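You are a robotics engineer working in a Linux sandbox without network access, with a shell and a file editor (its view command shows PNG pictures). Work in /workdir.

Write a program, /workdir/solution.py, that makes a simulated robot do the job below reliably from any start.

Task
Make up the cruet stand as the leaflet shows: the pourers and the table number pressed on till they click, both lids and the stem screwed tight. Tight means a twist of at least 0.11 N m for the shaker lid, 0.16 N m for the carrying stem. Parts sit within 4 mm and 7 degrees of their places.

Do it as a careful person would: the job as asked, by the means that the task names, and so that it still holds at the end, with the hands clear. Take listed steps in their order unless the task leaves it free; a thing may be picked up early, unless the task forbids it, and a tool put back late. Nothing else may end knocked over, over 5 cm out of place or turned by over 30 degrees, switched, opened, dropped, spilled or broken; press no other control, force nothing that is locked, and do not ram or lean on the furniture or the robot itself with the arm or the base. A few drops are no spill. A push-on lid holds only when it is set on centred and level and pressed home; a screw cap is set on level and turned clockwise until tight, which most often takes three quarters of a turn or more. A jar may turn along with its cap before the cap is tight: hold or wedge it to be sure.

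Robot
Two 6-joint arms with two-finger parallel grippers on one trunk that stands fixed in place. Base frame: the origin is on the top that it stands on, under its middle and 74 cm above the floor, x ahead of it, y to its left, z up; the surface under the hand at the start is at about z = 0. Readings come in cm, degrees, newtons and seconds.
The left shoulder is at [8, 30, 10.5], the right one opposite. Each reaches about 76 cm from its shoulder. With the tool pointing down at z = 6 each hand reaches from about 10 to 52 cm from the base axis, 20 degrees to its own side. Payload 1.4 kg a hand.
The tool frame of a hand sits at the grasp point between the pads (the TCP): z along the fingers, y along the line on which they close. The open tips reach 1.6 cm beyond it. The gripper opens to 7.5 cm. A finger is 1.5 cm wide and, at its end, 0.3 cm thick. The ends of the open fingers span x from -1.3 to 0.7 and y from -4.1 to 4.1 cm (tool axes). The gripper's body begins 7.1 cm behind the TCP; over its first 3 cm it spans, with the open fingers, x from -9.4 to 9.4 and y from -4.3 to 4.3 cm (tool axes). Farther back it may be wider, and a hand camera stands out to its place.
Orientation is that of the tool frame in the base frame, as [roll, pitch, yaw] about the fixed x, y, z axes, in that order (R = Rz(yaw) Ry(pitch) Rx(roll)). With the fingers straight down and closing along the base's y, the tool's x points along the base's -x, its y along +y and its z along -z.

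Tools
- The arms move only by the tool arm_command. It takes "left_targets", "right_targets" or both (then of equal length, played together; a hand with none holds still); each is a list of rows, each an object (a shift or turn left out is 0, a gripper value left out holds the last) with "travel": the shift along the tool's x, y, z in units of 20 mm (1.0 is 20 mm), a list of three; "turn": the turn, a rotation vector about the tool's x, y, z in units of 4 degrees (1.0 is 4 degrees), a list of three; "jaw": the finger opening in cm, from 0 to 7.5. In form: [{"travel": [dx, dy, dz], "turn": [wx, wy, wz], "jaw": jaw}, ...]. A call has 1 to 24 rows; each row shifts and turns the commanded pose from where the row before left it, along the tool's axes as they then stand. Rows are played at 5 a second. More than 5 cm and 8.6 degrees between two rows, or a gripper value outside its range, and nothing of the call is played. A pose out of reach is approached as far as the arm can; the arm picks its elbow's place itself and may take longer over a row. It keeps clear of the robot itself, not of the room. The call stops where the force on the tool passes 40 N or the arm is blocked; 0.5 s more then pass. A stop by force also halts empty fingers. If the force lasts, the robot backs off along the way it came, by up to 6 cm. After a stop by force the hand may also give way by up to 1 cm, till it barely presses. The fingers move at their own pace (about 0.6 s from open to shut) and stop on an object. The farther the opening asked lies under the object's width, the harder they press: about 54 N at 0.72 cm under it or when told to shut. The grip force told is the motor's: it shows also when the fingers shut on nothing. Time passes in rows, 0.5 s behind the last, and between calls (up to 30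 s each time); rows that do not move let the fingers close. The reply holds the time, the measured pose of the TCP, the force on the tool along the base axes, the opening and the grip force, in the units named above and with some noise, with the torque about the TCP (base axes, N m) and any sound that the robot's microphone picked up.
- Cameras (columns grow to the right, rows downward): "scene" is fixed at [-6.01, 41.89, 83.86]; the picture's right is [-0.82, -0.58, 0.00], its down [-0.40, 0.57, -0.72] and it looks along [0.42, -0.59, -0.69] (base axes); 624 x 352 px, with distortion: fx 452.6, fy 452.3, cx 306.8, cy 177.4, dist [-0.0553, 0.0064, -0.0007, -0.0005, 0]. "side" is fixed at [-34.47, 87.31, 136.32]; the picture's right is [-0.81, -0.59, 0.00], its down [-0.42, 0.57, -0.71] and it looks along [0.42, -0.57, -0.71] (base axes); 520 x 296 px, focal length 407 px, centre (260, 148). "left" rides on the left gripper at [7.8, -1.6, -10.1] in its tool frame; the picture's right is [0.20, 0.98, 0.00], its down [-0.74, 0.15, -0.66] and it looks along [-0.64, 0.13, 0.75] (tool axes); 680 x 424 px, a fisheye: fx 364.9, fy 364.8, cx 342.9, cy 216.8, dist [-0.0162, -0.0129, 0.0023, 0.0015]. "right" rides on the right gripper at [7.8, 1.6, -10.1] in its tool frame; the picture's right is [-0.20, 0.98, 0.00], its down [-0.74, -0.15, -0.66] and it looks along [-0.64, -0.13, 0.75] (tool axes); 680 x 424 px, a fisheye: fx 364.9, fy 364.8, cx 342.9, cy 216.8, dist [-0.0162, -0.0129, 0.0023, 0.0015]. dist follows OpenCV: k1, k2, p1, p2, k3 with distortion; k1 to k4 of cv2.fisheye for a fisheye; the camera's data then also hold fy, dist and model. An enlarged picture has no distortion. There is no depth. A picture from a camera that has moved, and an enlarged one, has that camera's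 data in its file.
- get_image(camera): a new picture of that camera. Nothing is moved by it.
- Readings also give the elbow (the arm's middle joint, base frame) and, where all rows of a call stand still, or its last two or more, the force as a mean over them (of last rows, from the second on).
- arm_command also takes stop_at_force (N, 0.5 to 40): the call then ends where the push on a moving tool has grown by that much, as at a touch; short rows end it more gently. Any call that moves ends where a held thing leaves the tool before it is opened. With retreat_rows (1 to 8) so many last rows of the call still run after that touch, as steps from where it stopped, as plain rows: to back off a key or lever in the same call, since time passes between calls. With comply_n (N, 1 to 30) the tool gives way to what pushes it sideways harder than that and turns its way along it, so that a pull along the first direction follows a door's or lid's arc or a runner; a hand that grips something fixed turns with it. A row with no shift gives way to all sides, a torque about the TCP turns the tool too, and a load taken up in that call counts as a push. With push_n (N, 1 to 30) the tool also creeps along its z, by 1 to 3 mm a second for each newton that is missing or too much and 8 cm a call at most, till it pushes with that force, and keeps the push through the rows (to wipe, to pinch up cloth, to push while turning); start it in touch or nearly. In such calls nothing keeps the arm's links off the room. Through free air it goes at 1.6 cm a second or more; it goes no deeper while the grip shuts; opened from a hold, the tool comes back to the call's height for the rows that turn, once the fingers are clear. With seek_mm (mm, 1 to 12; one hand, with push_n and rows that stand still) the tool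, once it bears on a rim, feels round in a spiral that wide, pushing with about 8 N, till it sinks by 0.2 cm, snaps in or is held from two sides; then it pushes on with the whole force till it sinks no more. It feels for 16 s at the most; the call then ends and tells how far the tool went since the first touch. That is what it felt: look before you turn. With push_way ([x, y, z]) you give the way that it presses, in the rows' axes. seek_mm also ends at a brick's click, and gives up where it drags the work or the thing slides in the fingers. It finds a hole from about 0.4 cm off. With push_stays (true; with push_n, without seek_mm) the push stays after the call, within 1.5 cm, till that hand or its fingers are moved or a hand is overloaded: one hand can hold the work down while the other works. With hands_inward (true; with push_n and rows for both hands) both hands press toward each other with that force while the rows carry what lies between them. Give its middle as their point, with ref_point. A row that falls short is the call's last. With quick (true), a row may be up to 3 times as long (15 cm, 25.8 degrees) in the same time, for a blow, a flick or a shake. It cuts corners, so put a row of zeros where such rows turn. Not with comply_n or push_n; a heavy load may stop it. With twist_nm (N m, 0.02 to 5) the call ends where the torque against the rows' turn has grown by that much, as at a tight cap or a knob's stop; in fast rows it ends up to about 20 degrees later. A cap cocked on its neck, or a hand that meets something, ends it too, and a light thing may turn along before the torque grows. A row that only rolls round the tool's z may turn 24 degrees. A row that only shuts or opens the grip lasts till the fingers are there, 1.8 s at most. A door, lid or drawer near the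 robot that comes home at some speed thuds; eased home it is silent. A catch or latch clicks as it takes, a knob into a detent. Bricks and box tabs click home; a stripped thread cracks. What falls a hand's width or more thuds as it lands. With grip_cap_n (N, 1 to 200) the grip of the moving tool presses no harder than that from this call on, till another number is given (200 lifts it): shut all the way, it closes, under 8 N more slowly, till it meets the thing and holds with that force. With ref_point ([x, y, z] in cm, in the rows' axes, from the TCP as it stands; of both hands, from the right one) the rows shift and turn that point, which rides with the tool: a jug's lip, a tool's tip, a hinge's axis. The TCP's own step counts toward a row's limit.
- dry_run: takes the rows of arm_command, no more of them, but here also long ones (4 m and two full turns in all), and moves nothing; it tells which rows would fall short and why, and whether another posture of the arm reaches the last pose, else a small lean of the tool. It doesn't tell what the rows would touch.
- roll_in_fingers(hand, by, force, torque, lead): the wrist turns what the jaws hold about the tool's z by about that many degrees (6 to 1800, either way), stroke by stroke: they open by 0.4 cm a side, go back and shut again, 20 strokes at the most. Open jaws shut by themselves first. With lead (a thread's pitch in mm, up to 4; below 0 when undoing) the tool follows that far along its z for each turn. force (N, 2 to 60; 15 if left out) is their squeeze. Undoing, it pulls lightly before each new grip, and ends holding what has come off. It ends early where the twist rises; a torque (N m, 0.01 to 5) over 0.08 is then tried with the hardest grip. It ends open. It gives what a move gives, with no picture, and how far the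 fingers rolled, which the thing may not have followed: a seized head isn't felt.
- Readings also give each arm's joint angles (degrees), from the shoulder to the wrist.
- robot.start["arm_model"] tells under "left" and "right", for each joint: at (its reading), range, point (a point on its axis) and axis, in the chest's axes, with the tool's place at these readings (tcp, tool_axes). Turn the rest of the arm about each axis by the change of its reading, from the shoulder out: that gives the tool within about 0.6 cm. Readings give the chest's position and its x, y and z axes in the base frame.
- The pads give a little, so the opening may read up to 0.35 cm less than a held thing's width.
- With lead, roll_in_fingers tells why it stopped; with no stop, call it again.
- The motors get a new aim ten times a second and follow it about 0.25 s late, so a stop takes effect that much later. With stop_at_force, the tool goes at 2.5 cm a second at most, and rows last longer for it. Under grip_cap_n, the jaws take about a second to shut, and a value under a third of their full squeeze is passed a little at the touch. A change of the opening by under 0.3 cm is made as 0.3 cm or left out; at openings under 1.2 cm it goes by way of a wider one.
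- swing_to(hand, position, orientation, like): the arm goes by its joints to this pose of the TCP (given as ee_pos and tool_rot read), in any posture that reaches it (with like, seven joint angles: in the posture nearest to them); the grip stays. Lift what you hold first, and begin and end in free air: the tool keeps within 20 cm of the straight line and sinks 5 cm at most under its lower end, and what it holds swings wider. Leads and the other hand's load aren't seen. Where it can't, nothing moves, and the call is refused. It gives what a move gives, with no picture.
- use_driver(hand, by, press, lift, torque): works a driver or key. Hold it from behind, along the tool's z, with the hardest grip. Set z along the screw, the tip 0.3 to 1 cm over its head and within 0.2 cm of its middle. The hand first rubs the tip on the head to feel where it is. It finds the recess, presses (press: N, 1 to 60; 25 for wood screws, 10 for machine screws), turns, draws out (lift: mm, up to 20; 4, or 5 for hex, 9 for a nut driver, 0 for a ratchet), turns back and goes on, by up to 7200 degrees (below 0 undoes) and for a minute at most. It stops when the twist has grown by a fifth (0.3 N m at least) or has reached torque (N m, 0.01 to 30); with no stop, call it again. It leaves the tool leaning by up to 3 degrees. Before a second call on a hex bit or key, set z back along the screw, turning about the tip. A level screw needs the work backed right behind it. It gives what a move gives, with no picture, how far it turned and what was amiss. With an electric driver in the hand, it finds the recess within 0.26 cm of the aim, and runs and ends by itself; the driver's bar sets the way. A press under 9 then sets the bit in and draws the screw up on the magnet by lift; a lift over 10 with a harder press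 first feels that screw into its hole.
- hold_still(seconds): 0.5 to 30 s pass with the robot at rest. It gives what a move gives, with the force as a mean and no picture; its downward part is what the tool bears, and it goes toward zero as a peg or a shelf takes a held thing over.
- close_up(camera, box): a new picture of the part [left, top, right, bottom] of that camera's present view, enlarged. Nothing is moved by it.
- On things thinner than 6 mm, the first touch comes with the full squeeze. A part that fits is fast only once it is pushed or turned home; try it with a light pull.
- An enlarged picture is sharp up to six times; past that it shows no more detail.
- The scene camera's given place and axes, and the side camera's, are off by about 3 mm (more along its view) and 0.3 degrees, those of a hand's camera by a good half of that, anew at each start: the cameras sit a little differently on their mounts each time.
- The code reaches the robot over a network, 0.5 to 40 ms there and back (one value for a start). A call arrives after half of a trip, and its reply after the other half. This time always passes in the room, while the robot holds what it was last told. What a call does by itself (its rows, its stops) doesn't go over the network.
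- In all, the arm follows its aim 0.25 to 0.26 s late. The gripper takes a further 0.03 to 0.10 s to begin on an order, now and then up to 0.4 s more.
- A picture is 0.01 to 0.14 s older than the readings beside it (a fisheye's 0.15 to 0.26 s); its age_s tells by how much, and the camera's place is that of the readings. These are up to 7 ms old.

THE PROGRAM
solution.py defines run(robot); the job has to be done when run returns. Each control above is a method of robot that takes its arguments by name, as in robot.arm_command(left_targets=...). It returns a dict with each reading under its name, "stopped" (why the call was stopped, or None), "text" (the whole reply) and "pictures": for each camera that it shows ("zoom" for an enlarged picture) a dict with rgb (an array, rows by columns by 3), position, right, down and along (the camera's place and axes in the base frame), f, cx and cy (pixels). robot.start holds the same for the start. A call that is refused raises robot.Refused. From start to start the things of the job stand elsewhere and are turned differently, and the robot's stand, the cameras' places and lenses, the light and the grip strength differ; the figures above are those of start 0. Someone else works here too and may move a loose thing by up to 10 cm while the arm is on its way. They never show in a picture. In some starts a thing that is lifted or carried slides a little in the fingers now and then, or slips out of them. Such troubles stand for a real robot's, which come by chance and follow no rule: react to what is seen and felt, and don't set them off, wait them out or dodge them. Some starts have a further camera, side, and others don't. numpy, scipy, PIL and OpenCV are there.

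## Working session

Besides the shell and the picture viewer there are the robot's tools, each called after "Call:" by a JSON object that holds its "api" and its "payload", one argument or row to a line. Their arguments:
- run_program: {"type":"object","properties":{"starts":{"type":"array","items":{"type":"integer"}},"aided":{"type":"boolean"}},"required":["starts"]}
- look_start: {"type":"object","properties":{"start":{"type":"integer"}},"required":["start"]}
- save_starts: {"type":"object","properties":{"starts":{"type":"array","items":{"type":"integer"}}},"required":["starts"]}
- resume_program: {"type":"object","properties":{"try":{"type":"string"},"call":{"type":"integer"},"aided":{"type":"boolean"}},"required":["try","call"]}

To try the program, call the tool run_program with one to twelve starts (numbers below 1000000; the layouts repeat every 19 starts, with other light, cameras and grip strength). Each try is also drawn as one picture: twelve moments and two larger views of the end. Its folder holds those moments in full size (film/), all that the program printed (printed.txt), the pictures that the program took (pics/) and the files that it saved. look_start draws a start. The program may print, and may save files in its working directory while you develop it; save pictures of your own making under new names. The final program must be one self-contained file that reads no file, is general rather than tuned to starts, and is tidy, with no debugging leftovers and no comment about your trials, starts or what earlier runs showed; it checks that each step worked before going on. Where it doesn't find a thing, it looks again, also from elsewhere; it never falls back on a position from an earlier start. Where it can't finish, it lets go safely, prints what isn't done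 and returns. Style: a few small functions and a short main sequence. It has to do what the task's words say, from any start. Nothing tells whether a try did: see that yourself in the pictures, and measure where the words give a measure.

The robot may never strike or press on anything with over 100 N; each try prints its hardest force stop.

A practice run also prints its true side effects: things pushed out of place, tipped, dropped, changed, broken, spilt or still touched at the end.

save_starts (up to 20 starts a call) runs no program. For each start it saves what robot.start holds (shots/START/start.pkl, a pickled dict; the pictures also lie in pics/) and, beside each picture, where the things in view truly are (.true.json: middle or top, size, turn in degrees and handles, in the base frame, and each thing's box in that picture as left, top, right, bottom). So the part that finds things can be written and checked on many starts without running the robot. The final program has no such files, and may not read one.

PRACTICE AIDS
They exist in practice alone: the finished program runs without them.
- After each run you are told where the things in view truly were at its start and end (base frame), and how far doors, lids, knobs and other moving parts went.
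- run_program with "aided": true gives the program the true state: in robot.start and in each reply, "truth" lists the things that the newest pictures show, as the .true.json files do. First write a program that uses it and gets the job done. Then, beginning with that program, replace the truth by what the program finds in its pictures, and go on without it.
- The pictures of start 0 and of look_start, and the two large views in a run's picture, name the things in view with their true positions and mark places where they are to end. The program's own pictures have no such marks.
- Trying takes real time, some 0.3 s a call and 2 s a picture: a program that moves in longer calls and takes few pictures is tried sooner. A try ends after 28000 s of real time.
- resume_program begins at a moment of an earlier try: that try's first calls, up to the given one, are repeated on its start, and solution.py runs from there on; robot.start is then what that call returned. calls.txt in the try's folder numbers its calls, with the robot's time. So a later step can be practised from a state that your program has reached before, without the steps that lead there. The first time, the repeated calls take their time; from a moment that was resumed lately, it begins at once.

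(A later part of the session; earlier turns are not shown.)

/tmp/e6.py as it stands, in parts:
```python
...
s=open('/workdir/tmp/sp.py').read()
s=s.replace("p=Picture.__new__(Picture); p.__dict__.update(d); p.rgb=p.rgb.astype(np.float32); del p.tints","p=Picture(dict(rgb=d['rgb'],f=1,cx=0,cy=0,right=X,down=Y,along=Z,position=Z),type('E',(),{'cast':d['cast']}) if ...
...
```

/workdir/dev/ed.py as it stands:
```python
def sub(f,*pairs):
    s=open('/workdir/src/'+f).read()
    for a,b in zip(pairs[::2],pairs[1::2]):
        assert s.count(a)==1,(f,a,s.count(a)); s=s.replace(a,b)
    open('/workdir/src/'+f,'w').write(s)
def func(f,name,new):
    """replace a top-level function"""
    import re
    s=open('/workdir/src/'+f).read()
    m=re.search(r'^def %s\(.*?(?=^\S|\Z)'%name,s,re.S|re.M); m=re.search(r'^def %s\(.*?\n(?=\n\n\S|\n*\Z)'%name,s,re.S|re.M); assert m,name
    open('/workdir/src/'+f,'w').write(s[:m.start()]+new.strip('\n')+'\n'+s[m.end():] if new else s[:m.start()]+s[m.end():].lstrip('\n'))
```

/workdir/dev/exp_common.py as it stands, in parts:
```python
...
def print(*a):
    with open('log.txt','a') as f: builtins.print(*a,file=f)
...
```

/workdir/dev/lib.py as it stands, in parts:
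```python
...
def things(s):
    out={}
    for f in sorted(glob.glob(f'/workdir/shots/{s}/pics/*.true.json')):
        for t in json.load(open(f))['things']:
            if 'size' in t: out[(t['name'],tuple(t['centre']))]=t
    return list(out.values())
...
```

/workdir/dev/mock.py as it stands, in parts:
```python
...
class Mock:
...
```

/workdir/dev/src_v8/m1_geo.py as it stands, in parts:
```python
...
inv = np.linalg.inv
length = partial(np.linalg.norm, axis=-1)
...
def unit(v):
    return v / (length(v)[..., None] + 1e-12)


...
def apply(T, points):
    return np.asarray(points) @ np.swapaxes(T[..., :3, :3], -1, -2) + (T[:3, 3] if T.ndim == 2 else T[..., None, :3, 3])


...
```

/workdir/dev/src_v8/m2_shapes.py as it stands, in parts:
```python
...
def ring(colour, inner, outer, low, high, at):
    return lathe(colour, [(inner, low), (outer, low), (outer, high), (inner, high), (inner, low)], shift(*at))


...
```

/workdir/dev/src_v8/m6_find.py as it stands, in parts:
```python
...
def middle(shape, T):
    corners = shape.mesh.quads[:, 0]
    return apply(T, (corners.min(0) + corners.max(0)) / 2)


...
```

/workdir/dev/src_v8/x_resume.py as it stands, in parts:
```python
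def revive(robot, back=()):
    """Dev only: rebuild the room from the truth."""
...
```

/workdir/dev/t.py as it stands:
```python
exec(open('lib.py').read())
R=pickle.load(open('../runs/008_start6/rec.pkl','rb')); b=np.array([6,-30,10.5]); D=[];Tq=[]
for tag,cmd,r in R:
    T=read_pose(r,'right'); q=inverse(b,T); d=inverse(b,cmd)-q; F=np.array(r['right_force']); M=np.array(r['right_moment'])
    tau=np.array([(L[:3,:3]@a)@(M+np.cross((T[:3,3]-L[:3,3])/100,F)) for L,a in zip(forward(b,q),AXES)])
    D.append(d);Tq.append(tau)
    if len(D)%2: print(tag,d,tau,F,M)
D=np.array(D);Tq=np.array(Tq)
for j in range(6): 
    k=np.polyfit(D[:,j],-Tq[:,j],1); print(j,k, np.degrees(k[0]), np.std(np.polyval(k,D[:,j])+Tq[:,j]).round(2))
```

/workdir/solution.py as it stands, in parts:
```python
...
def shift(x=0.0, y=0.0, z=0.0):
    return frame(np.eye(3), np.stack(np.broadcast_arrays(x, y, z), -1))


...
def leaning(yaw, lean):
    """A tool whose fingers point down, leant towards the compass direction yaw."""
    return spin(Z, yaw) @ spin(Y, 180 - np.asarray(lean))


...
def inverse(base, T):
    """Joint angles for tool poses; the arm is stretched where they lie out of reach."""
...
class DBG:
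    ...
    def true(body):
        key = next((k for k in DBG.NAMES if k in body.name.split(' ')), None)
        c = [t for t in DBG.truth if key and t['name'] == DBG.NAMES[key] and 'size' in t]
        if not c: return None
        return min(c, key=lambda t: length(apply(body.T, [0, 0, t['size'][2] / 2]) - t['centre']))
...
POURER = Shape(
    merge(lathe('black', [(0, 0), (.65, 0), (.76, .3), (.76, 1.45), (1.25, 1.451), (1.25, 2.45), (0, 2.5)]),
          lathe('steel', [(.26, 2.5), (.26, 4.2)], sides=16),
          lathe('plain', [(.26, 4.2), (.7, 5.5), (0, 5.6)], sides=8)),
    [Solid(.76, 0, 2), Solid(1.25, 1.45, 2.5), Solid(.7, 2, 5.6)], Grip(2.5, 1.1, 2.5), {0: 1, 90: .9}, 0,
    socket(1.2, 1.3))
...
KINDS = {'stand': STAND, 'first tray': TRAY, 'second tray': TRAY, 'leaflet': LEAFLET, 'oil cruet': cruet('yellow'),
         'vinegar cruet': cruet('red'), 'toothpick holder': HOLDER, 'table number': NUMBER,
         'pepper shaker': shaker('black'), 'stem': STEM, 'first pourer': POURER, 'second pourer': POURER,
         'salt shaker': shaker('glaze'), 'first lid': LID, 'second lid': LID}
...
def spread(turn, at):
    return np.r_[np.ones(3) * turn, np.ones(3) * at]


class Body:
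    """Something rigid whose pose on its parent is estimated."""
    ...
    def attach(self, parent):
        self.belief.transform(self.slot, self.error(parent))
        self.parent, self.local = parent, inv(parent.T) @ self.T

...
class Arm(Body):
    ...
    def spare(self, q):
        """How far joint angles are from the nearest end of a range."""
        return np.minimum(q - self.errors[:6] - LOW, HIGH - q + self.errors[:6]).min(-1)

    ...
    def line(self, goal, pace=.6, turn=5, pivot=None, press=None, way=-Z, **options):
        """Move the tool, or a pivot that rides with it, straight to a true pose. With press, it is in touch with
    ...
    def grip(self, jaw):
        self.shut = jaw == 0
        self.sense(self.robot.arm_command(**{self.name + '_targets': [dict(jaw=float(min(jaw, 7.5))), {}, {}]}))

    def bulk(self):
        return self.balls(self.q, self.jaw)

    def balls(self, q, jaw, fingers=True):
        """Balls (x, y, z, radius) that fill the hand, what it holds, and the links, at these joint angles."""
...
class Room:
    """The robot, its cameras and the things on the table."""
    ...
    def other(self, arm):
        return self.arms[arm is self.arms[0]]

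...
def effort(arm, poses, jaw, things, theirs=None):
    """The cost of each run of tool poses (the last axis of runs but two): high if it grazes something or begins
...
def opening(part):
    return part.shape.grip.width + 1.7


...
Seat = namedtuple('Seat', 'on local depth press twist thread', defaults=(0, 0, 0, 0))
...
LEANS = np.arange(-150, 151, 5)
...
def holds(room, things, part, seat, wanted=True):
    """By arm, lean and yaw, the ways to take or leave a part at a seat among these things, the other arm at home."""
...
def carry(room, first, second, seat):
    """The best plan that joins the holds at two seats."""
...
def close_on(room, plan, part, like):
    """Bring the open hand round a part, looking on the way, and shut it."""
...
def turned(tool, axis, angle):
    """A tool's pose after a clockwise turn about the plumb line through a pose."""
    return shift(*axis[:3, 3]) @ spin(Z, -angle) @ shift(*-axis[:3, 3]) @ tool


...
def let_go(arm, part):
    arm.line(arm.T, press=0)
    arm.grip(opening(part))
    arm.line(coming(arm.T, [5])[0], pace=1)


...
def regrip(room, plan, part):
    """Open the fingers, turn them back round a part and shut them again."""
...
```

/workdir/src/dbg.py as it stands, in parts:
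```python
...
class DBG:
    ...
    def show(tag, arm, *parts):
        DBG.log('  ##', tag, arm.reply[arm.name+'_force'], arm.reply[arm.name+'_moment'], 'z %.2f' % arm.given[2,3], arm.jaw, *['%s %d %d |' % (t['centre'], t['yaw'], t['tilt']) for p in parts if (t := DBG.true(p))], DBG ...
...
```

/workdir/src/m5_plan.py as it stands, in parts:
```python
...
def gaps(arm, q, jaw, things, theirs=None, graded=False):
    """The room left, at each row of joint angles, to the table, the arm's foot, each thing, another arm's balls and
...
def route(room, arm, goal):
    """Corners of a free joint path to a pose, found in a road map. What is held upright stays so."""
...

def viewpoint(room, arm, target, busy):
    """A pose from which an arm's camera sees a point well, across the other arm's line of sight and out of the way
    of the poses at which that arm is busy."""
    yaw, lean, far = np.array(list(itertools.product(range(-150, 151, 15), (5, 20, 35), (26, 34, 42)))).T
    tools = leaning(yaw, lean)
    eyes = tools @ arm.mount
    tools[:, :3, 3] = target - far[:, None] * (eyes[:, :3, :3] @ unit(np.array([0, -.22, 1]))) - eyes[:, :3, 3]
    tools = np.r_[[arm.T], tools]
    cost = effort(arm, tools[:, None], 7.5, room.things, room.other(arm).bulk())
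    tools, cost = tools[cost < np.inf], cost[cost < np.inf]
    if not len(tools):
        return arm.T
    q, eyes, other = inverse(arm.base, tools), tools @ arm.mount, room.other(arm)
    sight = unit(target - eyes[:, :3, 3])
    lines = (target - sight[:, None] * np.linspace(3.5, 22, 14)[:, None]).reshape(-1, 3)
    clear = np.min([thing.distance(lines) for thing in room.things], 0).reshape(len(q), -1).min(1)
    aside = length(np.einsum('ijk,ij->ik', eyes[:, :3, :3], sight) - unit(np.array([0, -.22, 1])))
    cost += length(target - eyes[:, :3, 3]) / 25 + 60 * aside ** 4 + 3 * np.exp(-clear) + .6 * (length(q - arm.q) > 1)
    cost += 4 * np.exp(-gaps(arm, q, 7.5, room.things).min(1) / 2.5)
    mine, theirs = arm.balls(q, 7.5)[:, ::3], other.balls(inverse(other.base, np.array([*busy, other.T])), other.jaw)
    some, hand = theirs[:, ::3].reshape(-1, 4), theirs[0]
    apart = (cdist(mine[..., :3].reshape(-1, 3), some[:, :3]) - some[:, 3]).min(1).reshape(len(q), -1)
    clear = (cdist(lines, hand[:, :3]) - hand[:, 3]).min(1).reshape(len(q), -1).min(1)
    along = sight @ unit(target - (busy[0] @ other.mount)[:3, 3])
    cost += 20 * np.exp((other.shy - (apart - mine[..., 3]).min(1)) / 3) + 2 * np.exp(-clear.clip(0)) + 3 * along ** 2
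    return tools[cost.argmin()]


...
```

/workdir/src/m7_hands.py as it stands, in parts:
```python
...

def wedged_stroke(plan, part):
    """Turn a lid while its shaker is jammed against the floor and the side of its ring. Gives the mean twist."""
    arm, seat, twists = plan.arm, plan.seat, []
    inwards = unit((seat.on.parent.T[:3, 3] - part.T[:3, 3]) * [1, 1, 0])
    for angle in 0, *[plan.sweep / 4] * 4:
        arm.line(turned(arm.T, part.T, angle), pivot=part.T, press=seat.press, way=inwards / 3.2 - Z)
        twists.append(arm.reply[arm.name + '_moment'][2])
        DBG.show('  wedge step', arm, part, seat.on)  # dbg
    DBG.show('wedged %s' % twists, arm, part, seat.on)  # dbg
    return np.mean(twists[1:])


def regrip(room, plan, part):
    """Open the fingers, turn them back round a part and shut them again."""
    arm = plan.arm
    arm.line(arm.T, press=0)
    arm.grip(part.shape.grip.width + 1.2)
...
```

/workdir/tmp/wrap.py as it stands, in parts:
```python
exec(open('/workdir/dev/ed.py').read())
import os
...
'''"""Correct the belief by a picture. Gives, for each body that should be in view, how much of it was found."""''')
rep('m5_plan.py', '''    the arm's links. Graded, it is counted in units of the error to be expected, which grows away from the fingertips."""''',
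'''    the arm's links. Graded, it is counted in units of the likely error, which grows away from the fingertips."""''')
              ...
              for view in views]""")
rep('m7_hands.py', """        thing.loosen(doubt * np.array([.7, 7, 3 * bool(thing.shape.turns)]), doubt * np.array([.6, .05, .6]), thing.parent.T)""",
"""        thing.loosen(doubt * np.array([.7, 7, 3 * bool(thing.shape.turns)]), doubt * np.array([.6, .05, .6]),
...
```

```bash
cd /workdir/tmp; cat ../dev/mock.py; cat > t2.py <<'EOF'
import sys
src=open('t.py').read()
head,tail=src.split("for n in sys.argv[1:]:")
exec(head)
_v=viewpoint
def viewpoint(room,arm,target,busy):
    T=_v(room,arm,target,busy)
    Q=apply(inv(T@arm.mount),target); ang=np.degrees(np.arccos(unit(Q)@unit(np.array([0,-.22,1]))))
    if ang>20 or target[2]>14:
        print('{view %s ang %.0f dist %.0f}'%(arm.name,ang,length(Q)),end=' ')
        if ang>30: pickle.dump((arm.name,target,busy,[(t.name,t.T,t.parent.name) for t in room.things],[(a.q,a.jaw,a.held and (a.held.name,a.held.local)) for a in room.arms]),open('vp_%s.pkl'%n,'wb'))
    return T
def log(*a):
    if a[0]=='PLAN' and 'number' in a[1]: print(a[1][:6],a[2],a[3][0]+str(a[4]),a[5] or '','' if a[6] else a[8][:2].round(),end='; ',flush=True)
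    if a[0]=='TROUBLE': print('TROUBLE',a[1],end='; ')
    if a[0]=='  NOWAY': print(*a,end='; ')
DBG.log=log
exec("for n in sys.argv[1:]:"+tail)
EOF
export OMP_NUM_THREADS=1 OPENBLAS_NUM_THREADS=1; (timeout 560 python3 t2.py 0 1 2 3 4 5 6 7 8 9 > t2a.txt 2>&1 &) ; timeout 560 python3 t2.py 10 11 12 13 14 15 16 17 18 > t2b.txt 2>&1; sleep 15; cat t2a.txt t2b.txt | cut -c1-400
```

```text
# ideal robot for planner tests: exec after solution code
class Mock:
    class Refused(Exception): pass
    def __init__(s,n):
        s.start=pickle.load(open(f'/workdir/shots/{n}/start.pkl','rb')); s.T={h:read_pose(s.start,h) for h in('left','right')}; s.jaw=dict(left=7.5,right=7.5); s.width=0; s.rows=0; s.tw=0
        import glob,json; out={}
        for f in sorted(glob.glob(f'/workdir/shots/{n}/pics/*.true.json')):
            for t in json.load(open(f))['things']: out[(t['name'],tuple(t['centre']))]=t
        s.start['truth']=list(out.values())
    def arm_command(s,**kw):
        r={'stopped':None,'text':'','heard':'snap'}
        if 'twist_nm' in kw:
            s.tw+=1
            if s.tw%3!=1: r['stopped']='torque'
        for h in s.T:
            for row in kw.get(h+'_targets',[]):
                tr,tu=np.array(row.get('travel',[0,0,0]))*2,np.array(row.get('turn',[0,0,0]))*4; assert length(tr)<5 and length(tu)<8.6,(tr,tu); s.rows+=1
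                s.T[h]=s.T[h]@pose(tu,tr); s.jaw[h]=row.get('jaw',s.jaw[h]) or s.width
            r.update({h+'_ee_pos':s.T[h][:3,3],h+'_tool_rot':Rotation.from_matrix(s.T[h][:3,:3]).as_euler('xyz',degrees=True),h+'_grip_width':s.jaw[h],h+'_grasp_force':0,h+'_force':[0,0,0],h+'_moment':[0,0,.2]})
        return r
def true_things(room,axis=0):
    tr=[t for t in DBG.truth if 'size' in t]; P={}; used=[]
    for name,shape in KINDS.items():
        if shape is LEAFLET: T=P['stand'].T@pose(29*Y,(17,0,0))
        else:
            key=next(k for k in DBG.NAMES if k in name.split()); t=next(t for t in tr if t['name']==DBG.NAMES[key] and not any(length(np.subtract(t['centre'],u))<.5 for u in used)); used.append(t['centre'])
            T=shift(*t['centre'])@spin(Z,(t['yaw']+90 if t['tilt']<9 else t['yaw']-90 if shape is NUMBER else axis))@spin(Y,t['tilt'])@shift(z=-t['size'][2]/2)
        P[name]=Body(room.table,T,spread(0,.3),shape,name); room.things.append(P[name])
    for thing in P.values():
        if thing.shape.socket and tilt(thing.T)<45: room.things.append(Body(thing,np.eye(4),np.zeros(6),thing.shape.socket,'socket'))
    return P

== 0 0 table  20.1 r105  [ 22. -15.]; table  11.9 r75  ; {view left ang 89 dist 62} 65s rows 2919

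== 1 0 table  19.4 r-80  [ 22. -15.]; table  11.9 r75  ; {view left ang 89 dist 62} 48s rows 2891

== 2 0 table  20.3 r95  ; {view left ang 20 dist 42} table  2.9 r30  ; 30s rows 2724

== 3 0 table  14.3 r75  ; {view left ang 21 dist 41} 48s rows 2907

== 4 0 table  22.7 r135  [ 21. -16.]; table  9.8 r80  ; {view left ang 89 dist 62} table  2.9 r30  ; 30s rows 2892

== 5 0 table  16.3 r95  ; {view left ang 20 dist 42} table  2.9 r30  ; 44s rows 2844

== 6 0 table  19.8 r-90  [ 22. -15.]; table  11.5 r75  ; {view left ang 89 dist 62} 27s rows 2858

== 7 0 table  18.7 r110  [ 22. -11.]; table  9.8 r75  ; {view left ang 21 dist 41} 57s rows 2968

== 8 0 table  22.2 r120  [ 21. -16.]; table  9.7 r80  ; {view left ang 89 dist 62} table  2.9 r30  ; 
== 10 0 [route right 3 9s] table  13.5 r90  ; {view left ang 20 dist 42} table  2.9 r30  ; 58s rows 2887

== 11 0 table  23.1 r135  [19. 20.]; table  13.1 l85  ; {view right ang 51 dist 28} table  2.9 r30  ; 49s rows 3090

== 12 0 table  23.9 r135  [27. 20.]; table  12.6 l85  ; {view right ang 51 dist 28} table  2.9 r30  ; 43s rows 3173

== 13 0 table  19.5 r-80  [ 22. -15.]; table  11.6 r75  ; {view left ang 89 dist 62} 30s rows 2843

== 14 0 table  21.1 r-80  [ 22. -11.];   NOWAY right [-25. -10.   3.  83.   0.   0.] [ 12. -12.  11.  83.  34. -75.] [[], [('other', 0.7)]]; table  9.6 r75  ; {view left ang 0 dist 34} 54s rows 2883

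== 15 0 table  12.1 r90  ; {view left ang 20 dist 42} table  2.9 r30  ; 32s rows 2699

== 16 0 table  20.0 r-85  [22. -5.]; table  11.7 l85  ; {view right ang 0 dist 26}   NOWAY right [-25. -10.   3.  83.   0.  -0.] [ 21.  10. -22.  80.  28. -48.] [[], [('other', 1.7)]]; 50s rows 2915

== 17 0 table  19.8 r-85  [22. -1.]; table  10.4 l80  ; {view right ang 26 dist 34} 53s rows 2933

== 18 0 table  22.9 r140  [19. 24.]; table  12.9 l85  ; {view right ang 51 dist 28} table  2.9 r30  ; 30s rows 2955
```

```bash
cd /workdir/tmp; ls vp_*.pkl; cat > v1.py <<'EOF'
import sys
exec(open('../solution.py').read()); exec(open('../dev/mock.py').read())
def load(n):
    m=Mock(n); room=Room(m); name,target,busy,things,arms=pickle.load(open('vp_%s.pkl'%n,'rb'))
    P={}
    for nm,T,par in things:
        shape=KINDS.get(nm) or POURER.socket
        P[nm]=Body(room.table,T,spread(0,.3),shape,nm); room.things.append(P[nm])
    for a,(q,jaw,held) in zip(room.arms,arms):
        a.errors[:]=0; a.read=q; a.jaw=jaw
        if held: a.held=P[held[0]]; a.held.parent=a; a.held.local=held[1]
    return room,next(a for a in room.arms if a.name==name),target,busy
if __name__=='__main__':
  for n in sys.argv[1:]:
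    room,arm,target,busy=load(int(n)); other=room.other(arm)
    print('==',n,arm.name,target,'other q',other.q,'busy',busy[0][:3,3],busy[0][:3,2])
    yaw, lean, far = np.array(list(itertools.product(range(-180, 180, 15), (-10,5, 20, 35,50), (20,26, 34, 42,50)))).T
    tools = leaning(yaw, lean); eyes = tools @ arm.mount
    tools[:, :3, 3] = target - far[:, None] * (eyes[:, :3, :3] @ unit(np.array([0, -.22, 1]))) - eyes[:, :3, 3]
    cost = effort(arm, tools[:, None], 7.5, room.things, other.bulk()); ok=cost<np.inf
    print('feasible',ok.sum(),'of',len(ok),'reach',(arm.spare(inverse(arm.base,tools))>4).sum())
    tools,cost,yaw,lean,far=[x[ok] for x in (tools,cost,yaw,lean,far)]
    q=inverse(arm.base,tools)
    mine, theirs = arm.balls(q, 7.5)[:, ::3], other.balls(inverse(other.base, np.array([*busy, other.T])), other.jaw)
    some = theirs[:, ::3].reshape(-1, 4)
    apart = ((cdist(mine[..., :3].reshape(-1, 3), some[:, :3]) - some[:, 3]).min(1).reshape(len(q), -1)-mine[...,3]).min(1)
    tot=cost+20*np.exp(-apart/3)
    for k in np.argsort(tot)[:10]: print(yaw[k],lean[k],far[k],'eff %.1f apart %.1f'%(cost[k],apart[k]),q[k].round(),tools[k,:3,3].round())
EOF
export OMP_NUM_THREADS=1 OPENBLAS_NUM_THREADS=1; python3 v1.py 1 4 11 18
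```

```text
vp_0.pkl
vp_1.pkl
vp_11.pkl
vp_12.pkl
vp_13.pkl
vp_18.pkl
vp_4.pkl
vp_6.pkl
vp_8.pkl
== 1 left [ 41.   -22.5   16.75] other q [ 23.22 -36.21  39.36  13.11 -22.39   6.34] busy [ 39.93 -22.5   19.49] [ 0.97  0.   -0.26]
feasible 18 of 600 reach 23
-60 50 50 eff 0.0 apart 23.8 [-57. -29.  15.  54.  -2.   2.] [20.  7. 26.]
-75 50 42 eff 0.0 apart 20.2 [-36.  -7.   3.  51. -29.  28.] [31.  4. 25.]
-60 50 42 eff 0.0 apart 16.6 [-56. -15.  11.  44.  -3.   2.] [25.  1. 25.]
-75 50 50 eff 0.1 apart 27.6 [-24. -16.   5.  64. -36.  38.] [29. 11. 26.]
-45 50 50 eff 0.1 apart 19.5 [-89. -16.   6.  60.  32. -32.] [13.  1. 26.]
-90 50 34 eff 0.1 apart 14.1 [-34.  23. -29.  62. -40.  44.] [39. -2. 23.]
-90 50 42 eff 0.3 apart 21.9 [-24.  15. -24.  73. -44.  55.] [38.  6. 25.]
-75 50 34 eff 0.0 apart 12.4 [-43.   6.  -6.  44. -24.  22.] [34. -3. 23.]
-45 50 42 eff 0.0 apart 12.3 [-77.  -7.   4.  48.  24. -22.] [19. -4. 25.]
-60 50 34 eff 0.0 apart 9.7 [-56.   1.   1.  38.  -3.   3.] [29. -6. 23.]
== 4 left [ 41.   -22.5   16.75] other q [ 24.21 -38.91  45.16   4.7  -23.82   4.52] busy [ 39.89 -22.5   19.4 ] [ 0.98  0.   -0.17]
feasible 18 of 600 reach 23
-60 50 50 eff 0.0 apart 23.6 [-57. -29.  15.  54.  -2.   2.] [20.  7. 26.]
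-75 50 42 eff 0.0 apart 20.0 [-36.  -7.   3.  51. -29.  28.] [31.  4. 25.]
-60 50 42 eff 0.0 apart 16.5 [-56. -15.  11.  44.  -3.   2.] [25.  1. 25.]
-75 50 50 eff 0.1 apart 27.5 [-24. -16.   5.  64. -36.  38.] [29. 11. 26.]
-45 50 50 eff 0.1 apart 19.1 [-89. -16.   6.  60.  32. -32.] [13.  1. 26.]
-90 50 34 eff 0.1 apart 14.1 [-34.  23. -29.  63. -40.  44.] [39. -2. 23.]
-90 50 42 eff 0.3 apart 21.9 [-24.  15. -24.  73. -44.  55.] [39.  6. 25.]
-75 50 34 eff 0.0 apart 12.3 [-43.   6.  -6.  44. -24.  22.] [34. -3. 23.]
-45 50 42 eff 0.0 apart 11.9 [-77.  -7.   4.  48.  24. -22.] [19. -4. 25.]
-60 50 34 eff 0.0 apart 9.5 [-56.   1.   1.  38.  -3.   3.] [29. -6. 23.]
== 11 right [ 41.   -22.5   16.75] other q [-72.11  46.63 -43.22  12.52  71.45 -15.14] busy [ 39.87 -22.5   19.3 ] [ 1.    0.   -0.09]
feasible 2 of 600 reach 33
30 50 34 eff 3.4 apart 0.7 [-38. -39.  22.  83.  45. -57.] [ 22. -31.  23.]
45 50 26 eff 1.2 apart -0.0 [-23. -21.  18.  68.  45. -57.] [ 31. -31.  22.]
== 18 right [ 41.   -22.49  16.75] other q [-69.04  44.22 -38.11  12.77  68.42 -16.02] busy [ 39.86 -22.49  19.3 ] [ 1.    0.   -0.09]
feasible 6 of 600 reach 33
30 50 34 eff 1.5 apart 0.7 [-38. -39.  22.  83.  45. -58.] [ 23. -31.  23.]
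45 50 26 eff 0.5 apart 0.1 [-23. -20.  18.  68.  45. -57.] [ 31. -31.  22.]
60 50 20 eff 1.8 apart -0.9 [-14.  -4.   7.  69.  48. -66.] [ 37. -28.  20.]
45 35 26 eff 31.5 apart -0.1 [ -9. -10.  -2.  80.  28. -49.] [ 33. -30.  25.]
30 50 26 eff 16.3 apart -2.1 [-11. -35.  28.  55.  30. -29.] [ 30. -28.  22.]
15 50 34 eff 36.7 apart -1.1 [ 14. -54.  28.  66.   1.  -1.] [ 21. -26.  23.]
```

```bash
cd /workdir; python3 - <<'EOF'
exec(open('/workdir/dev/ed.py').read())
sub('m5_plan.py', """    yaw, lean, far = np.array(list(itertools.product(range(-150, 151, 15), (5, 20, 35), (26, 34, 42)))).T
    tools = leaning(yaw, lean)
    eyes = tools @ arm.mount
    tools[:, :3, 3] = target - far[:, None] * (eyes[:, :3, :3] @ unit(np.array([0, -.22, 1]))) - eyes[:, :3, 3]
""", """    choices = itertools.product(range(-150, 151, 15), (5, 20, 35, 50), (26, 34, 42), (0, -.5, .5))
    yaw, lean, far, sideways = np.array(list(choices)).T
    tools, in_view = leaning(yaw, lean), far[:, None] * unit(GAZE + sideways[:, None] * X)
    tools[:, :3, 3] = target - apply(tools @ arm.mount, in_view[:, None])[:, 0]
""", """sight) - unit(np.array([0, -.22, 1])))""", """sight) - GAZE)""",
"""def viewpoint(room, arm, target, busy):""", """GAZE = unit(np.array([0, -.22, 1]))  # The way in which a hand's camera looks past its fingers.


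def viewpoint(room, arm, target, busy):""",
"""    cost += 4 * np.exp(-gaps(arm, q, 7.5, room.things).min(1) / 2.5)
""", """    cost += 4 * np.exp(-gaps(arm, q, 7.5, room.things).min(1) / 2.5) + 2 * (sight[:, 2] > -.3)
""")
EOF
./build.sh; cd tmp; cat > v2.py <<'EOF'
__name__='x'
exec(open('v1.py').read())
for n in sys.argv[1:]:
    room,arm,target,busy=load(int(n)); t=time.time(); T=viewpoint(room,arm,target,busy); Q=apply(inv(T@arm.mount),target)
    sight=unit(target-(T@arm.mount)[:3,3])
    print(n,arm.name,'%.1fs'%(time.time()-t),'Q',Q,'sight',sight,'along %.2f'%(sight@unit(target-(busy[0]@room.other(arm).mount)[:3,3])),inverse(arm.base,T).round(),'route',route(room,arm,T) is not None)
EOF
export OMP_NUM_THREADS=1 OPENBLAS_NUM_THREADS=1; python3 v2.py 0 1 4 6 8 11 12 13 18; cat ../src/x1.py | head -60
```

```text
0 left 0.0s Q [ 0.   -7.31 33.21] sight [ 0.1  -0.97 -0.2 ] along 0.18 [-34.  23. -29.  63. -40.  44.] route True
1 left 0.0s Q [ 0.   -7.31 33.21] sight [ 0.1  -0.97 -0.2 ] along 0.18 [-34.  23. -29.  62. -40.  44.] route True
4 left 0.0s Q [ 0.   -7.31 33.21] sight [ 0.1  -0.97 -0.2 ] along 0.16 [-34.  23. -29.  63. -40.  44.] route True
6 left 0.0s Q [-0.   -7.31 33.21] sight [ 0.1  -0.97 -0.21] along 0.18 [-34.  23. -29.  63. -40.  44.] route True
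8 left 0.0s Q [-0.   -7.31 33.21] sight [ 0.1  -0.97 -0.2 ] along 0.16 [-34.  23. -29.  63. -40.  44.] route True
11 right 0.0s Q [15.21 -6.53 29.7 ] sight [ 0.63  0.77 -0.11] along 0.64 [-48.  -8.  11.  73.  48. -71.] route True
12 right 0.0s Q [15.21 -6.53 29.7 ] sight [ 0.63  0.77 -0.12] along 0.65 [-48.  -7.  10.  73.  48. -71.] route True
13 left 0.0s Q [-0.   -7.31 33.21] sight [ 0.1  -0.97 -0.2 ] along 0.18 [-34.  23. -29.  63. -40.  44.] route True
18 right 0.0s Q [11.63 -5.   22.71] sight [ 0.36  0.86 -0.35] along 0.32 [-20.  12. -19.  81.  31. -61.] route True


def run(robot):
    room, things = revive(robot, ['right'])
    part, below = things['first lid'], things['salt shaker']
    seat = Seat(below, shift(z=4.95), 1.1, press=30, twist=.2)
    here = holds(room, room.things, part, seat, np.outer([0, 1], np.abs(LEANS) < 11) > 0)
    plan = carry(room, here, here, seat); arm = plan.arm
    DBG.log('PLAN', plan.cost, arm.name, plan.lean, plan.sweep, part.parent.name)
    arm.grip(opening(part))
    close_on(room, plan, part, plan.place)
    def rel():
        a, b = DBG.true(part), DBG.true(below)
        return (a['yaw'] - b['yaw']) % 360
    for press, side in (8, 0), (8, 0), (8, 0), (8, 0), (14, 0), (20, 0), (20, 0), (26, 0), (26, 0), (30, 0), (26, 5), (26, 5), (26, 9), (26, 9):
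        start = arm.T
        way = -Z + side / press * unit((things['stand'].T[:3, 3] - part.T[:3, 3]) * [1, 1, 0])
        arm.line(start, pivot=part.T, press=press, way=way)
        ms = []
        for k in range(4):
            stopped = arm.line(turned(arm.T, part.T, plan.sweep / 4), turn=5, pivot=part.T, press=press, way=way)
            ms.append((arm.reply[arm.name + '_moment'][2], rel()))
        DBG.show('turned %d %d %s %s' % (press, side, ms, stopped), arm, part, below)
        arm.line(arm.T, press=0)
        arm.grip(part.shape.grip.width + 1.2)
        arm.line(turned(arm.T, part.T, heading((start @ inv(arm.T))[:3, 0]) * -1), turn=7.5, pivot=part.T)
        below.loosen(0, (.1, .1, 0))
        room.look(arm.camera)
        shut(arm, part, grasp_on(part, plan, plan.place))
    DBG.log('stand', DBG.err(things['stand']))
    # calibrate in the air
    below.attach(arm); arm.line(shift(z=6) @ arm.T)
    room.things.remove(below); room.things.remove(part)
    goal = shift(*(np.array([27, 2, 13]) - below.T[:3, 3])) @ arm.T
    arm.line(shift(z=goal[2, 3] - arm.T[2, 3]) @ arm.T); arm.line(goal)
    room.things += [below, part]
    left = room.arms[0]
    air = Seat(room.table, below.T)
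    below.shape = below.shape._replace(grip=Grip(2, .3, 3.8))
    h = holds(room, [t for t in room.things if t is not part], below, air, np.outer([1, 0], np.abs(np.abs(LEANS) - 85) < 21) > 0, arm.bulk())
    p2 = carry(room, h, h, air)
    DBG.log('PLAN2', p2.cost, p2.lean)
    left.grip(7)
    travel(room, left, coming(p2.pick, [7])[0], may_ask=False); room.look(left.camera)
    left.line(coming(grasp_on(below, p2, p2.pick), [4])[0]); room.look(left.camera)
    left.line(grasp_on(below, p2, p2.pick)); left.grip(0)
    DBG.log('left jaw', left.jaw)
    for k in range(22):
        arm.play(np.array([turned(arm.aim, part.T, 2.5)] * 2), touching=True)
        r = arm.reply
        DBG.log('  ## cal', k, rel(), r['right_moment'], r['right_force'], r['left_moment'], r['left_force'], 'yaw %.1f' % heading(arm.given[:3, 0]), DBG.true(part)['yaw'])
```

```bash
cd /workdir; grep -E "^\[(81[5-9]|82[0-5])\|" runs/024_start134/log.txt | cut -c1-170; sed -n 818,826p runs/024_start134/calls.txt; cat > src/x2.py <<'EOF'


def run(robot):
    room, things = revive(robot, ['right'])
    part = next(things[n] for n in ('first lid', 'second lid') if length(things[n].T[:2, 3] - things['pepper shaker'].T[:2, 3]) < 1)
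    below = things['pepper shaker']; part.attach(below)
    seat = Seat(below, shift(z=4.95), 1.1, press=25, twist=.11, thread=540)
    here = holds(room, room.things, part, seat, np.outer([0, 1], LEANS == -10) > 0)
    plan = carry(room, here, here, seat); arm = plan.arm
    DBG.log('PLAN', plan.cost, arm.name, plan.lean, plan.sweep, part.parent.name)
    arm.grip(opening(part))
    close_on(room, plan, part, plan.place)
    def rel():
        a, b = DBG.true(part), DBG.true(below)
        return (a['yaw'] - b['yaw']) % 360
    variants = [(25, .31, 0), (25, .31, 1), (29, .25, 0), (32, .2, 0), (25, 0, 0), (32, 0, 0), (25, .4, 0), (25, .4, 1), (29, .3, 1)]
    for press, ratio, guard in variants * 3:
        inwards = unit((things['stand'].T[:3, 3] - part.T[:3, 3]) * [1, 1, 0])
        free = arm.T
        arm.line(arm.T, pivot=part.T, press=press, way=ratio * inwards - Z)
        start, rows = arm.T, []
        first = (start - free)[:3, 3] @ inwards
        for k in range(4):
            gone = (arm.T - start)[:3, 3] @ inwards
            share = ratio * np.clip(1.3 - gone / .4, 0, 1) if guard else ratio
            arm.line(turned(arm.T, part.T, plan.sweep / 4), pivot=part.T, press=press, way=share * inwards - Z)
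            rows.append((arm.reply[arm.name + '_moment'][2], (arm.T - start)[:3, 3] @ inwards, DBG.true(below)['tilt']))
            if rows[-1][2] > 11: break
        F = arm.reply[arm.name + '_force']
        arm.line(arm.T, press=0)
        rows = np.array(rows)
        DBG.log('EXP', press, ratio, guard, 'M %.3f' % rows[:, 0].mean(), 'first %.2f' % first, 'gone', rows[:, 1], 'tilt', rows[:, 2], 'creep %.2f' % (arm.T - free)[2, 3], 'rel', rel(), F, 'across %.2f' % (free[:3, 1] @ inwards), DBG.true(things['stand'])['centre'])
        regrip(room, plan, part)
    let_go(arm, part)
EOF
./build.sh x_resume.py x2.py; python3 -m py_compile solution.py
```

```text
[816|1310]   gripped second lid 3.63 51.1 [1.1  0.29 0.02] tilt 1/1
[818|1316]   call r {'twist_nm': 0.3} pos [33.96, -28.64, 7.58] F [2.1, 0.3, 8.5] M [0.11, 0.1, 0.09] {}
[818|1316]   ## turned None [2.1, 0.3, 8.5] [0.11, 0.1, 0.09] z 7.58 3.63 [34.0, -28.7, 6.9] -152 1 | [34.1, -28.7, 3.9] -40 1 | [1.2  0.29 0.12] tilt 1/1
[822|1321] look 332 right |u|=2.8 stand:0.46/159 first_tray:0.89/45 leaflet:0.94/24 vinegar_cruet:0.18/62 stem:0.74/32 second_lid:0.61/55 second_pourer:0.79/62 f:0.82/63 
[824|1323]   gripped second lid 3.63 51.3 [1.   0.32 0.12] tilt 1/0
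[825|1325]   ##   wedge step [-5.0, -6.0, 23.9] [-0.1, -0.06, 0.0] z 7.73 3.65 [34.2, -28.7, 6.9] -152 0 | [34.2, -28.7, 3.9] -40 0 | [1.   0.22 0.12] tilt 1/0
818 1316.5 s arm_command
819 1318.1 s arm_command
820 1319.2 s arm_command
821 1320.8 s arm_command
822 1320.8 s get_image
823 1322.1 s arm_command
824 1323.4 s arm_command
825 1325.0 s arm_command
826 1326.5 s arm_command
```

Call:
{"api": "resume_program", "payload": {
  "try": "runs/024_start134",
  "call": 822,
  "aided": true
}}

```text
start 134: the program ran to its end; ended at 1807 s after 360 calls; force stops 0; side effects: none; picture: runs/025_start134/film.png
truly, at the start (base frame, cm): cruet stand base middle [38.0, -22.5, 1.3], turned -90.0 degrees; small oil cruet middle [45.8, 9.7, 5.7], turned -90.0 degrees; small vinegar cruet middle [47.9, -1.0, 5.7], turned -116.0 degrees; glazed salt shaker middle [37.9, -41.7, 3.4], turned 52.0 degrees; glazed pepper shaker middle [36.6, -53.7, 3.4], turned -92.0 degrees; toothpick holder middle [26.9, 4.1, 3.7], turned -90.0 degrees; cruet pourer middle [35.8, 9.6, 3.3], turned -90.0 degrees; cruet pourer middle [49.3, -16.7, 1.3], turned -6.0 degrees; shaker lid middle [27.9, -45.4, 1.4], turned -92.0 degrees; shaker lid middle [27.6, -53.4, 1.4], turned -92.0 degrees; carrying stem middle [45.9, -59.1, 7.6], turned -92.0 degrees; table number middle [49.4, -25.4, 0.9], turned -137.0 degrees; cruet tray middle [37.2, -52.7, 1.1], turned -92.0 degrees; cruet tray middle [36.9, 4.6, 0.9], turned -90.0 degrees; spray arm tray middle [30.0, 20.5, -24.4], turned -90.0 degrees; burger press plunger middle [6.0, -97.0, 30.2], slid to -0.0 (shut 0.0, open 8.5)
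truly, at the end (base frame, cm): cruet stand base middle [38.1, -22.4, 1.3], turned -90.0 degrees; small oil cruet middle [41.0, -16.2, 6.2], turned -94.0 degrees; small vinegar cruet middle [41.1, -28.8, 6.2], turned -105.0 degrees; glazed salt shaker middle [34.5, -16.2, 3.9], turned 23.0 degrees; glazed pepper shaker middle [34.2, -28.6, 3.9], turned 131.0 degrees; toothpick holder middle [26.9, 4.1, 3.7], turned -90.0 degrees; cruet pourer middle [41.0, -16.2, 13.0], turned -124.0 degrees; cruet pourer middle [41.1, -28.8, 13.0], turned 180.0 degrees; shaker lid middle [34.5, -16.2, 6.9], turned 107.0 degrees; shaker lid middle [34.2, -28.6, 6.9], turned -53.0 degrees; carrying stem middle [41.1, -22.5, 8.6], turned -24.0 degrees; table number middle [19.7, 21.6, 0.9], turned 0.0 degrees; cruet tray middle [37.2, -52.7, 1.1], turned -92.0 degrees; cruet tray middle [36.9, 4.6, 0.9], turned -90.0 degrees; leaflet middle [64.7, -22.7, 13.3], turned -89.0 degrees
truly, parts that move: burger press plunger slides from 0 (shut) to 85 (open) mm: -0 at the start, -0 to -0 on the way, -0 at the end; salad spinner basket turns from 0 (shut) to 360 (open) degrees: -0 at the start, -0 to -0 on the way, -0 at the end
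```

```bash
cd /workdir; grep -E "EXP|PLAN" runs/025_start134/log.txt | sed 's/^[^ ]* EXP //' | cut -c1-200
```

```text
[24|1344] PLAN 32.23003846645864 right -10 30 pepper shaker
25 0.31 0 M 0.022 first 0.05 gone [0.06 0.17 0.38 0.45] tilt [1. 2. 4. 4.] creep -0.66 rel 220.0 [-2.0, -7.1, 22.8] across 0.51 [38.1, -22.5, 1.3]
25 0.31 1 M 0.042 first -0.03 gone [0.01 0.07 0.03 0.04] tilt [0. 0. 0. 0.] creep -0.44 rel 195.0 [-2.1, -6.8, 21.9] across 0.52 [38.1, -22.5, 1.3]
29 0.25 0 M 0.125 first -0.04 gone [-0.03 -0.03 -0.03 -0.03] tilt [0. 0. 0. 0.] creep -0.47 rel 176.0 [-1.5, -5.4, 26.2] across 0.52 [38.1, -22.5, 1.3]
32 0.2 0 M 0.163 first -0.02 gone [-0.06 -0.09 -0.06 -0.13] tilt [0. 0. 0. 0.] creep -0.80 rel 176.0 [-2.6, -6.4, 32.7] across 0.52 [38.1, -22.5, 1.3]
25 0 0 M 0.080 first -0.29 gone [-0.17 -0.2  -0.23 -0.34] tilt [0. 0. 0. 0.] creep -0.60 rel 176.0 [3.0, 0.4, 22.2] across 0.52 [38.1, -22.5, 1.3]
32 0 0 M 0.072 first -0.30 gone [-0.12 -0.15 -0.2  -0.26] tilt [0. 0. 0. 0.] creep -0.93 rel 176.0 [1.7, -0.6, 31.3] across 0.52 [38.1, -22.5, 1.3]
25 0.4 0 M 0.118 first 0.14 gone [0.18 0.23 0.24 0.27] tilt [0. 0. 0. 0.] creep -0.37 rel 176.0 [-2.9, -7.3, 22.4] across 0.51 [38.1, -22.5, 1.3]
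25 0.4 1 M 0.162 first 0.17 gone [0.06 0.15 0.06 0.04] tilt [2. 3. 3. 4.] creep -0.52 rel 176.0 [-2.4, -8.5, 24.5] across 0.53 [38.1, -22.5, 1.3]
29 0.3 1 M 0.150 first 0.00 gone [ 0.   -0.02 -0.02 -0.03] tilt [0. 1. 1. 1.] creep -0.58 rel 176.0 [-2.2, -6.5, 25.8] across 0.52 [38.1, -22.5, 1.3]
25 0.31 0 M 0.150 first 0.00 gone [ 0.02  0.09  0.04 -0.04] tilt [0. 0. 0. 0.] creep -0.55 rel 176.0 [-1.0, -6.6, 22.2] across 0.52 [38.1, -22.5, 1.3]
25 0.31 1 M 0.138 first -0.06 gone [0.08 0.15 0.15 0.14] tilt [0. 0. 0. 0.] creep -0.59 rel 176.0 [-2.3, -6.3, 21.7] across 0.53 [38.1, -22.5, 1.3]
29 0.25 0 M 0.178 first -0.03 gone [0.04 0.07 0.05 0.03] tilt [0. 0. 0. 0.] creep -0.85 rel 175.0 [-3.4, -6.0, 26.8] across 0.53 [38.1, -22.5, 1.3]
32 0.2 0 M 0.133 first -0.21 gone [0.07 0.09 0.11 0.06] tilt [0. 0. 0. 0.] creep -0.57 rel 176.0 [-0.4, -5.6, 28.8] across 0.52 [38.1, -22.5, 1.3]
25 0 0 M 0.070 first -0.14 gone [-0.13 -0.22 -0.3  -0.34] tilt [0. 0. 0. 0.] creep -0.84 rel 176.0 [1.8, -0.2, 22.7] across 0.53 [38.1, -22.5, 1.3]
32 0 0 M 0.113 first -0.24 gone [-0.08 -0.09 -0.15 -0.22] tilt [0. 0. 0. 0.] creep -0.73 rel 175.0 [2.4, 0.7, 30.1] across 0.52 [38.1, -22.5, 1.3]
25 0.4 0 M 0.173 first 0.40 gone [0.11 0.28 0.46 0.72] tilt [ 4.  6.  9. 12.] creep -0.40 rel 176.0 [-2.8, -8.0, 22.4] across 0.52 [38.1, -22.5, 1.3]
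25 0.4 1 M 0.170 first 0.11 gone [0.16 0.17 0.16 0.17] tilt [1. 1. 1. 1.] creep -0.41 rel 176.0 [-2.9, -7.7, 21.4] across 0.51 [38.1, -22.5, 1.3]
29 0.3 1 M 0.133 first -0.06 gone [0.03 0.08 0.07 0.07] tilt [1. 1. 1. 1.] creep -0.74 rel 176.0 [-3.9, -6.5, 27.5] across 0.52 [38.1, -22.5, 1.3]
25 0.31 0 M 0.185 first -0.01 gone [0.06 0.08 0.08 0.02] tilt [0. 0. 0. 0.] creep -0.50 rel 176.0 [-1.9, -6.5, 24.0] across 0.52 [38.1, -22.5, 1.3]
25 0.31 1 M 0.168 first -0.04 gone [0.06 0.11 0.06 0.03] tilt [0. 0. 0. 0.] creep -0.69 rel 176.0 [-1.6, -7.1, 24.9] across 0.53 [38.1, -22.5, 1.3]
29 0.25 0 M 0.135 first -0.04 gone [-0.01 -0.03 -0.03 -0.09] tilt [0. 0. 0. 0.] creep -0.79 rel 176.0 [-2.7, -6.9, 28.1] across 0.53 [38.1, -22.5, 1.3]
32 0.2 0 M 0.125 first -0.09 gone [-0.05 -0.1  -0.11 -0.1 ] tilt [0. 0. 0. 0.] creep -0.67 rel 176.0 [-0.4, -6.1, 29.3] across 0.52 [38.1, -22.5, 1.3]
25 0 0 M 0.118 first -0.13 gone [-0.18 -0.22 -0.27 -0.29] tilt [0. 0. 0. 0.] creep -0.69 rel 176.0 [2.4, -0.5, 23.5] across 0.53 [38.1, -22.5, 1.3]
32 0 0 M 0.152 first -0.32 gone [-0.09 -0.13 -0.17 -0.2 ] tilt [0. 0. 0. 0.] creep -0.65 rel 175.0 [-0.4, 1.8, 28.8] across 0.52 [38.1, -22.5, 1.3]
25 0.4 0 M 0.177 first 0.21 gone [0.08 0.14 0.2  0.12] tilt [0. 0. 1. 1.] creep -0.62 rel 176.0 [-3.0, -8.0, 22.8] across 0.51 [38.1, -22.5, 1.3]
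25 0.4 1 M 0.133 first 0.09 gone [0.06 0.16 0.09 0.14] tilt [1. 1. 1. 1.] creep -0.16 rel 176.0 [-2.3, -8.5, 22.7] across 0.53 [38.1, -22.5, 1.3]
29 0.3 1 M 0.138 first 0.02 gone [0.1  0.11 0.11 0.06] tilt [0. 0. 0. 0.] creep -0.79 rel 176.0 [-2.1, -6.8, 27.2] across 0.51 [38.1, -22.4, 1.3]
```

```bash
cd /workdir; python3 - <<'EOF'
exec(open('/workdir/dev/ed.py').read())
func('m7_hands.py','wedged_stroke','''
def wedged_stroke(plan, part):
    """Turn a lid while its shaker is jammed against the floor and the side of its ring. Gives the mean twist.
    The push to the side eases off when the hand goes along with it, for then the shaker is tipping."""
    arm, seat, twists = plan.arm, plan.seat, []
    start, centre = arm.T, middle(part.shape, part.T)
    inwards = unit((seat.on.parent.T[:3, 3] - centre) * [1, 1, 0])
    for angle in 0, *[plan.sweep / 4] * 4:
        tipped = (apply(arm.T @ inv(start), centre) - centre) @ inwards
        way = np.interp(tipped, [.2, .7], [.27, 0]) * inwards - Z
        arm.line(turned(arm.T, part.T, angle), pivot=part.T, press=seat.press, way=way)
        twists.append(arm.reply[arm.name + '_moment'][2])
        DBG.show('  wedge step %.2f' % tipped, arm, part, seat.on)  # dbg
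    DBG.show('wedged %s' % twists, arm, part, seat.on)  # dbg
    return np.mean(twists[1:])
''')
sub('m8_task.py','1.1, press=25, twist=.11','1.1, press=27, twist=.11')
EOF
cd runs; for d in 019_* 02[0124]_*; do grep TROUBLE $d/log.txt | sed -E "s/^\[[0-9|]+\] TROUBLE //" | sort | uniq -c | sed "s/^/$d/"; done | cut -c1-120; grep -h "align table number" 02[124]_*/log.txt | tail -12 | cut -c1-220
```

```text
019_start57      2 the pepper shaker did not go into its place
019_start57      1 the stem did not go into its place
019_start57      1 the table number did not go into its place
019_start61      1 the second lid is not where it was
019_start61      1 the toothpick holder is not where it was
019_start64      1 the stem did not go into its place
019_start67     16 no way to take the table number
019_start71      1 the pepper shaker is not where it was
019_start71      8 the right arm was stopped: out of reach
019_start71      4 the second lid did not go into its place
020_start77      1 the first pourer is not where it was
020_start81      1 the first lid is not where it was
020_start82      1 the second lid is not where it was
020_start85      1 the first pourer is not where it was
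020_start85      3 the second lid is not where it was
020_start87      2 the second lid is not where it was
020_start89      9 no free way for the right arm
020_start89     18 the right arm was stopped: out of reach
020_start89      1 the toothpick holder is not where it was
020_start91      9 no free way for the right arm
021_start101      9 the right arm was stopped: out of reach
021_start102      1 the stem did not go into its place
021_start108      7 no way to take the table number
021_start108      2 the table number is not where it was
021_start109      1 the stem did not go into its place
021_start111      1 the second pourer is not where it was
021_start113     12 the table number is not where it was
021_start95      9 the right arm was stopped: out of reach
021_start97      1 the salt shaker is not where it was
022_start115      1 the second pourer is not where it was
022_start124      1 the table number did not go into its place
022_start95      1 the right arm was stopped: out of reach
022_start95      1 the stem did not go into its place
[894|1466]   align table number [-1.23 -0.51 -0.14] tilt 1/0 | [-1.24 -0.48 -0.04] tilt 0/0 off [-0.17 -0.01  0.85] tilt 0.2 sd [0.38 0.63 0.39 0.06 0.03 0.04]
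[901|1473]   align table number [-1.15 -0.51 -0.11] tilt 1/1 | [-1.25 -0.48 -0.04] tilt 0/0 off [0.03 0.11 0.77] tilt 0.7 sd [0.45 0.72 0.5  0.07 0.03 0.05]
[908|1478]   align table number [-1.15 -0.46 -0.07] tilt 1/1 | [-1.25 -0.48 -0.04] tilt 0/0 off [-0.08 -0.11  0.82] tilt 0.9 sd [0.38 0.63 0.38 0.06 0.03 0.04]
[977|1617]   align table number [0.16 0.24 0.02] tilt 1/1 | [0.09 0.26 0.07] tilt 0/0 off [0.   0.01 0.8 ] tilt 0.2 sd [0.37 0.26 0.46 0.06 0.03 0.03]
[842|1394]   align table number [-0.4   0.16 -0.1 ] tilt 0/1 | [-0.43  0.17 -0.05] tilt 1/0 off [0.35 0.11 0.7 ] tilt 0.4 sd [0.27 0.33 0.36 0.04 0.03 0.02]
[846|1397]   align table number [-0.37  0.16 -0.06] tilt 1/0 | [-0.44  0.17 -0.05] tilt 1/0 off [-0.04  0.01  0.74] tilt 0.0 sd [0.23 0.28 0.33 0.04 0.03 0.02]
[920|1544]   align table number [ 0.86  0.98 -0.11] tilt 1/1 | [ 0.7   0.91 -0.04] tilt 1/0 off [-0.05  0.19  0.78] tilt 0.3 sd [0.33 0.72 0.48 0.08 0.03 0.04]
[923|1547]   align table number [ 0.89  0.96 -0.13] tilt 1/1 | [ 0.7   0.92 -0.04] tilt 1/0 off [-0.01 -0.04  0.56] tilt 0.1 sd [0.29 0.62 0.43 0.07 0.03 0.03]
[966|1572]   align table number [ 0.81  0.69 -0.01] tilt 1/1 | [0.78 0.71 0.  ] tilt 1/0 off [0.02 0.08 0.74] tilt 0.2 sd [0.39 0.62 0.82 0.07 0.03 0.03]
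[969|1576]   align table number [ 0.89  0.72 -0.06] tilt 1/1 | [0.78 0.7  0.  ] tilt 1/0 off [ 0.   -0.    0.59] tilt 0.4 sd [0.34 0.53 0.73 0.06 0.03 0.03]
[969|1536]   align table number [ 1.06  0.25 -0.09] tilt 1/1 | [ 0.98  0.27 -0.02] tilt 1/0 off [ 0.08 -0.06  0.48] tilt 1.0 sd [0.39 0.65 0.39 0.07 0.03 0.04]
[976|1542]   align table number [ 1.16  0.32 -0.03] tilt 0/1 | [ 0.97  0.27 -0.02] tilt 1/0 off [0.03 0.05 0.84] tilt 0.7 sd [0.38 0.65 0.36 0.07 0.03 0.04]
```

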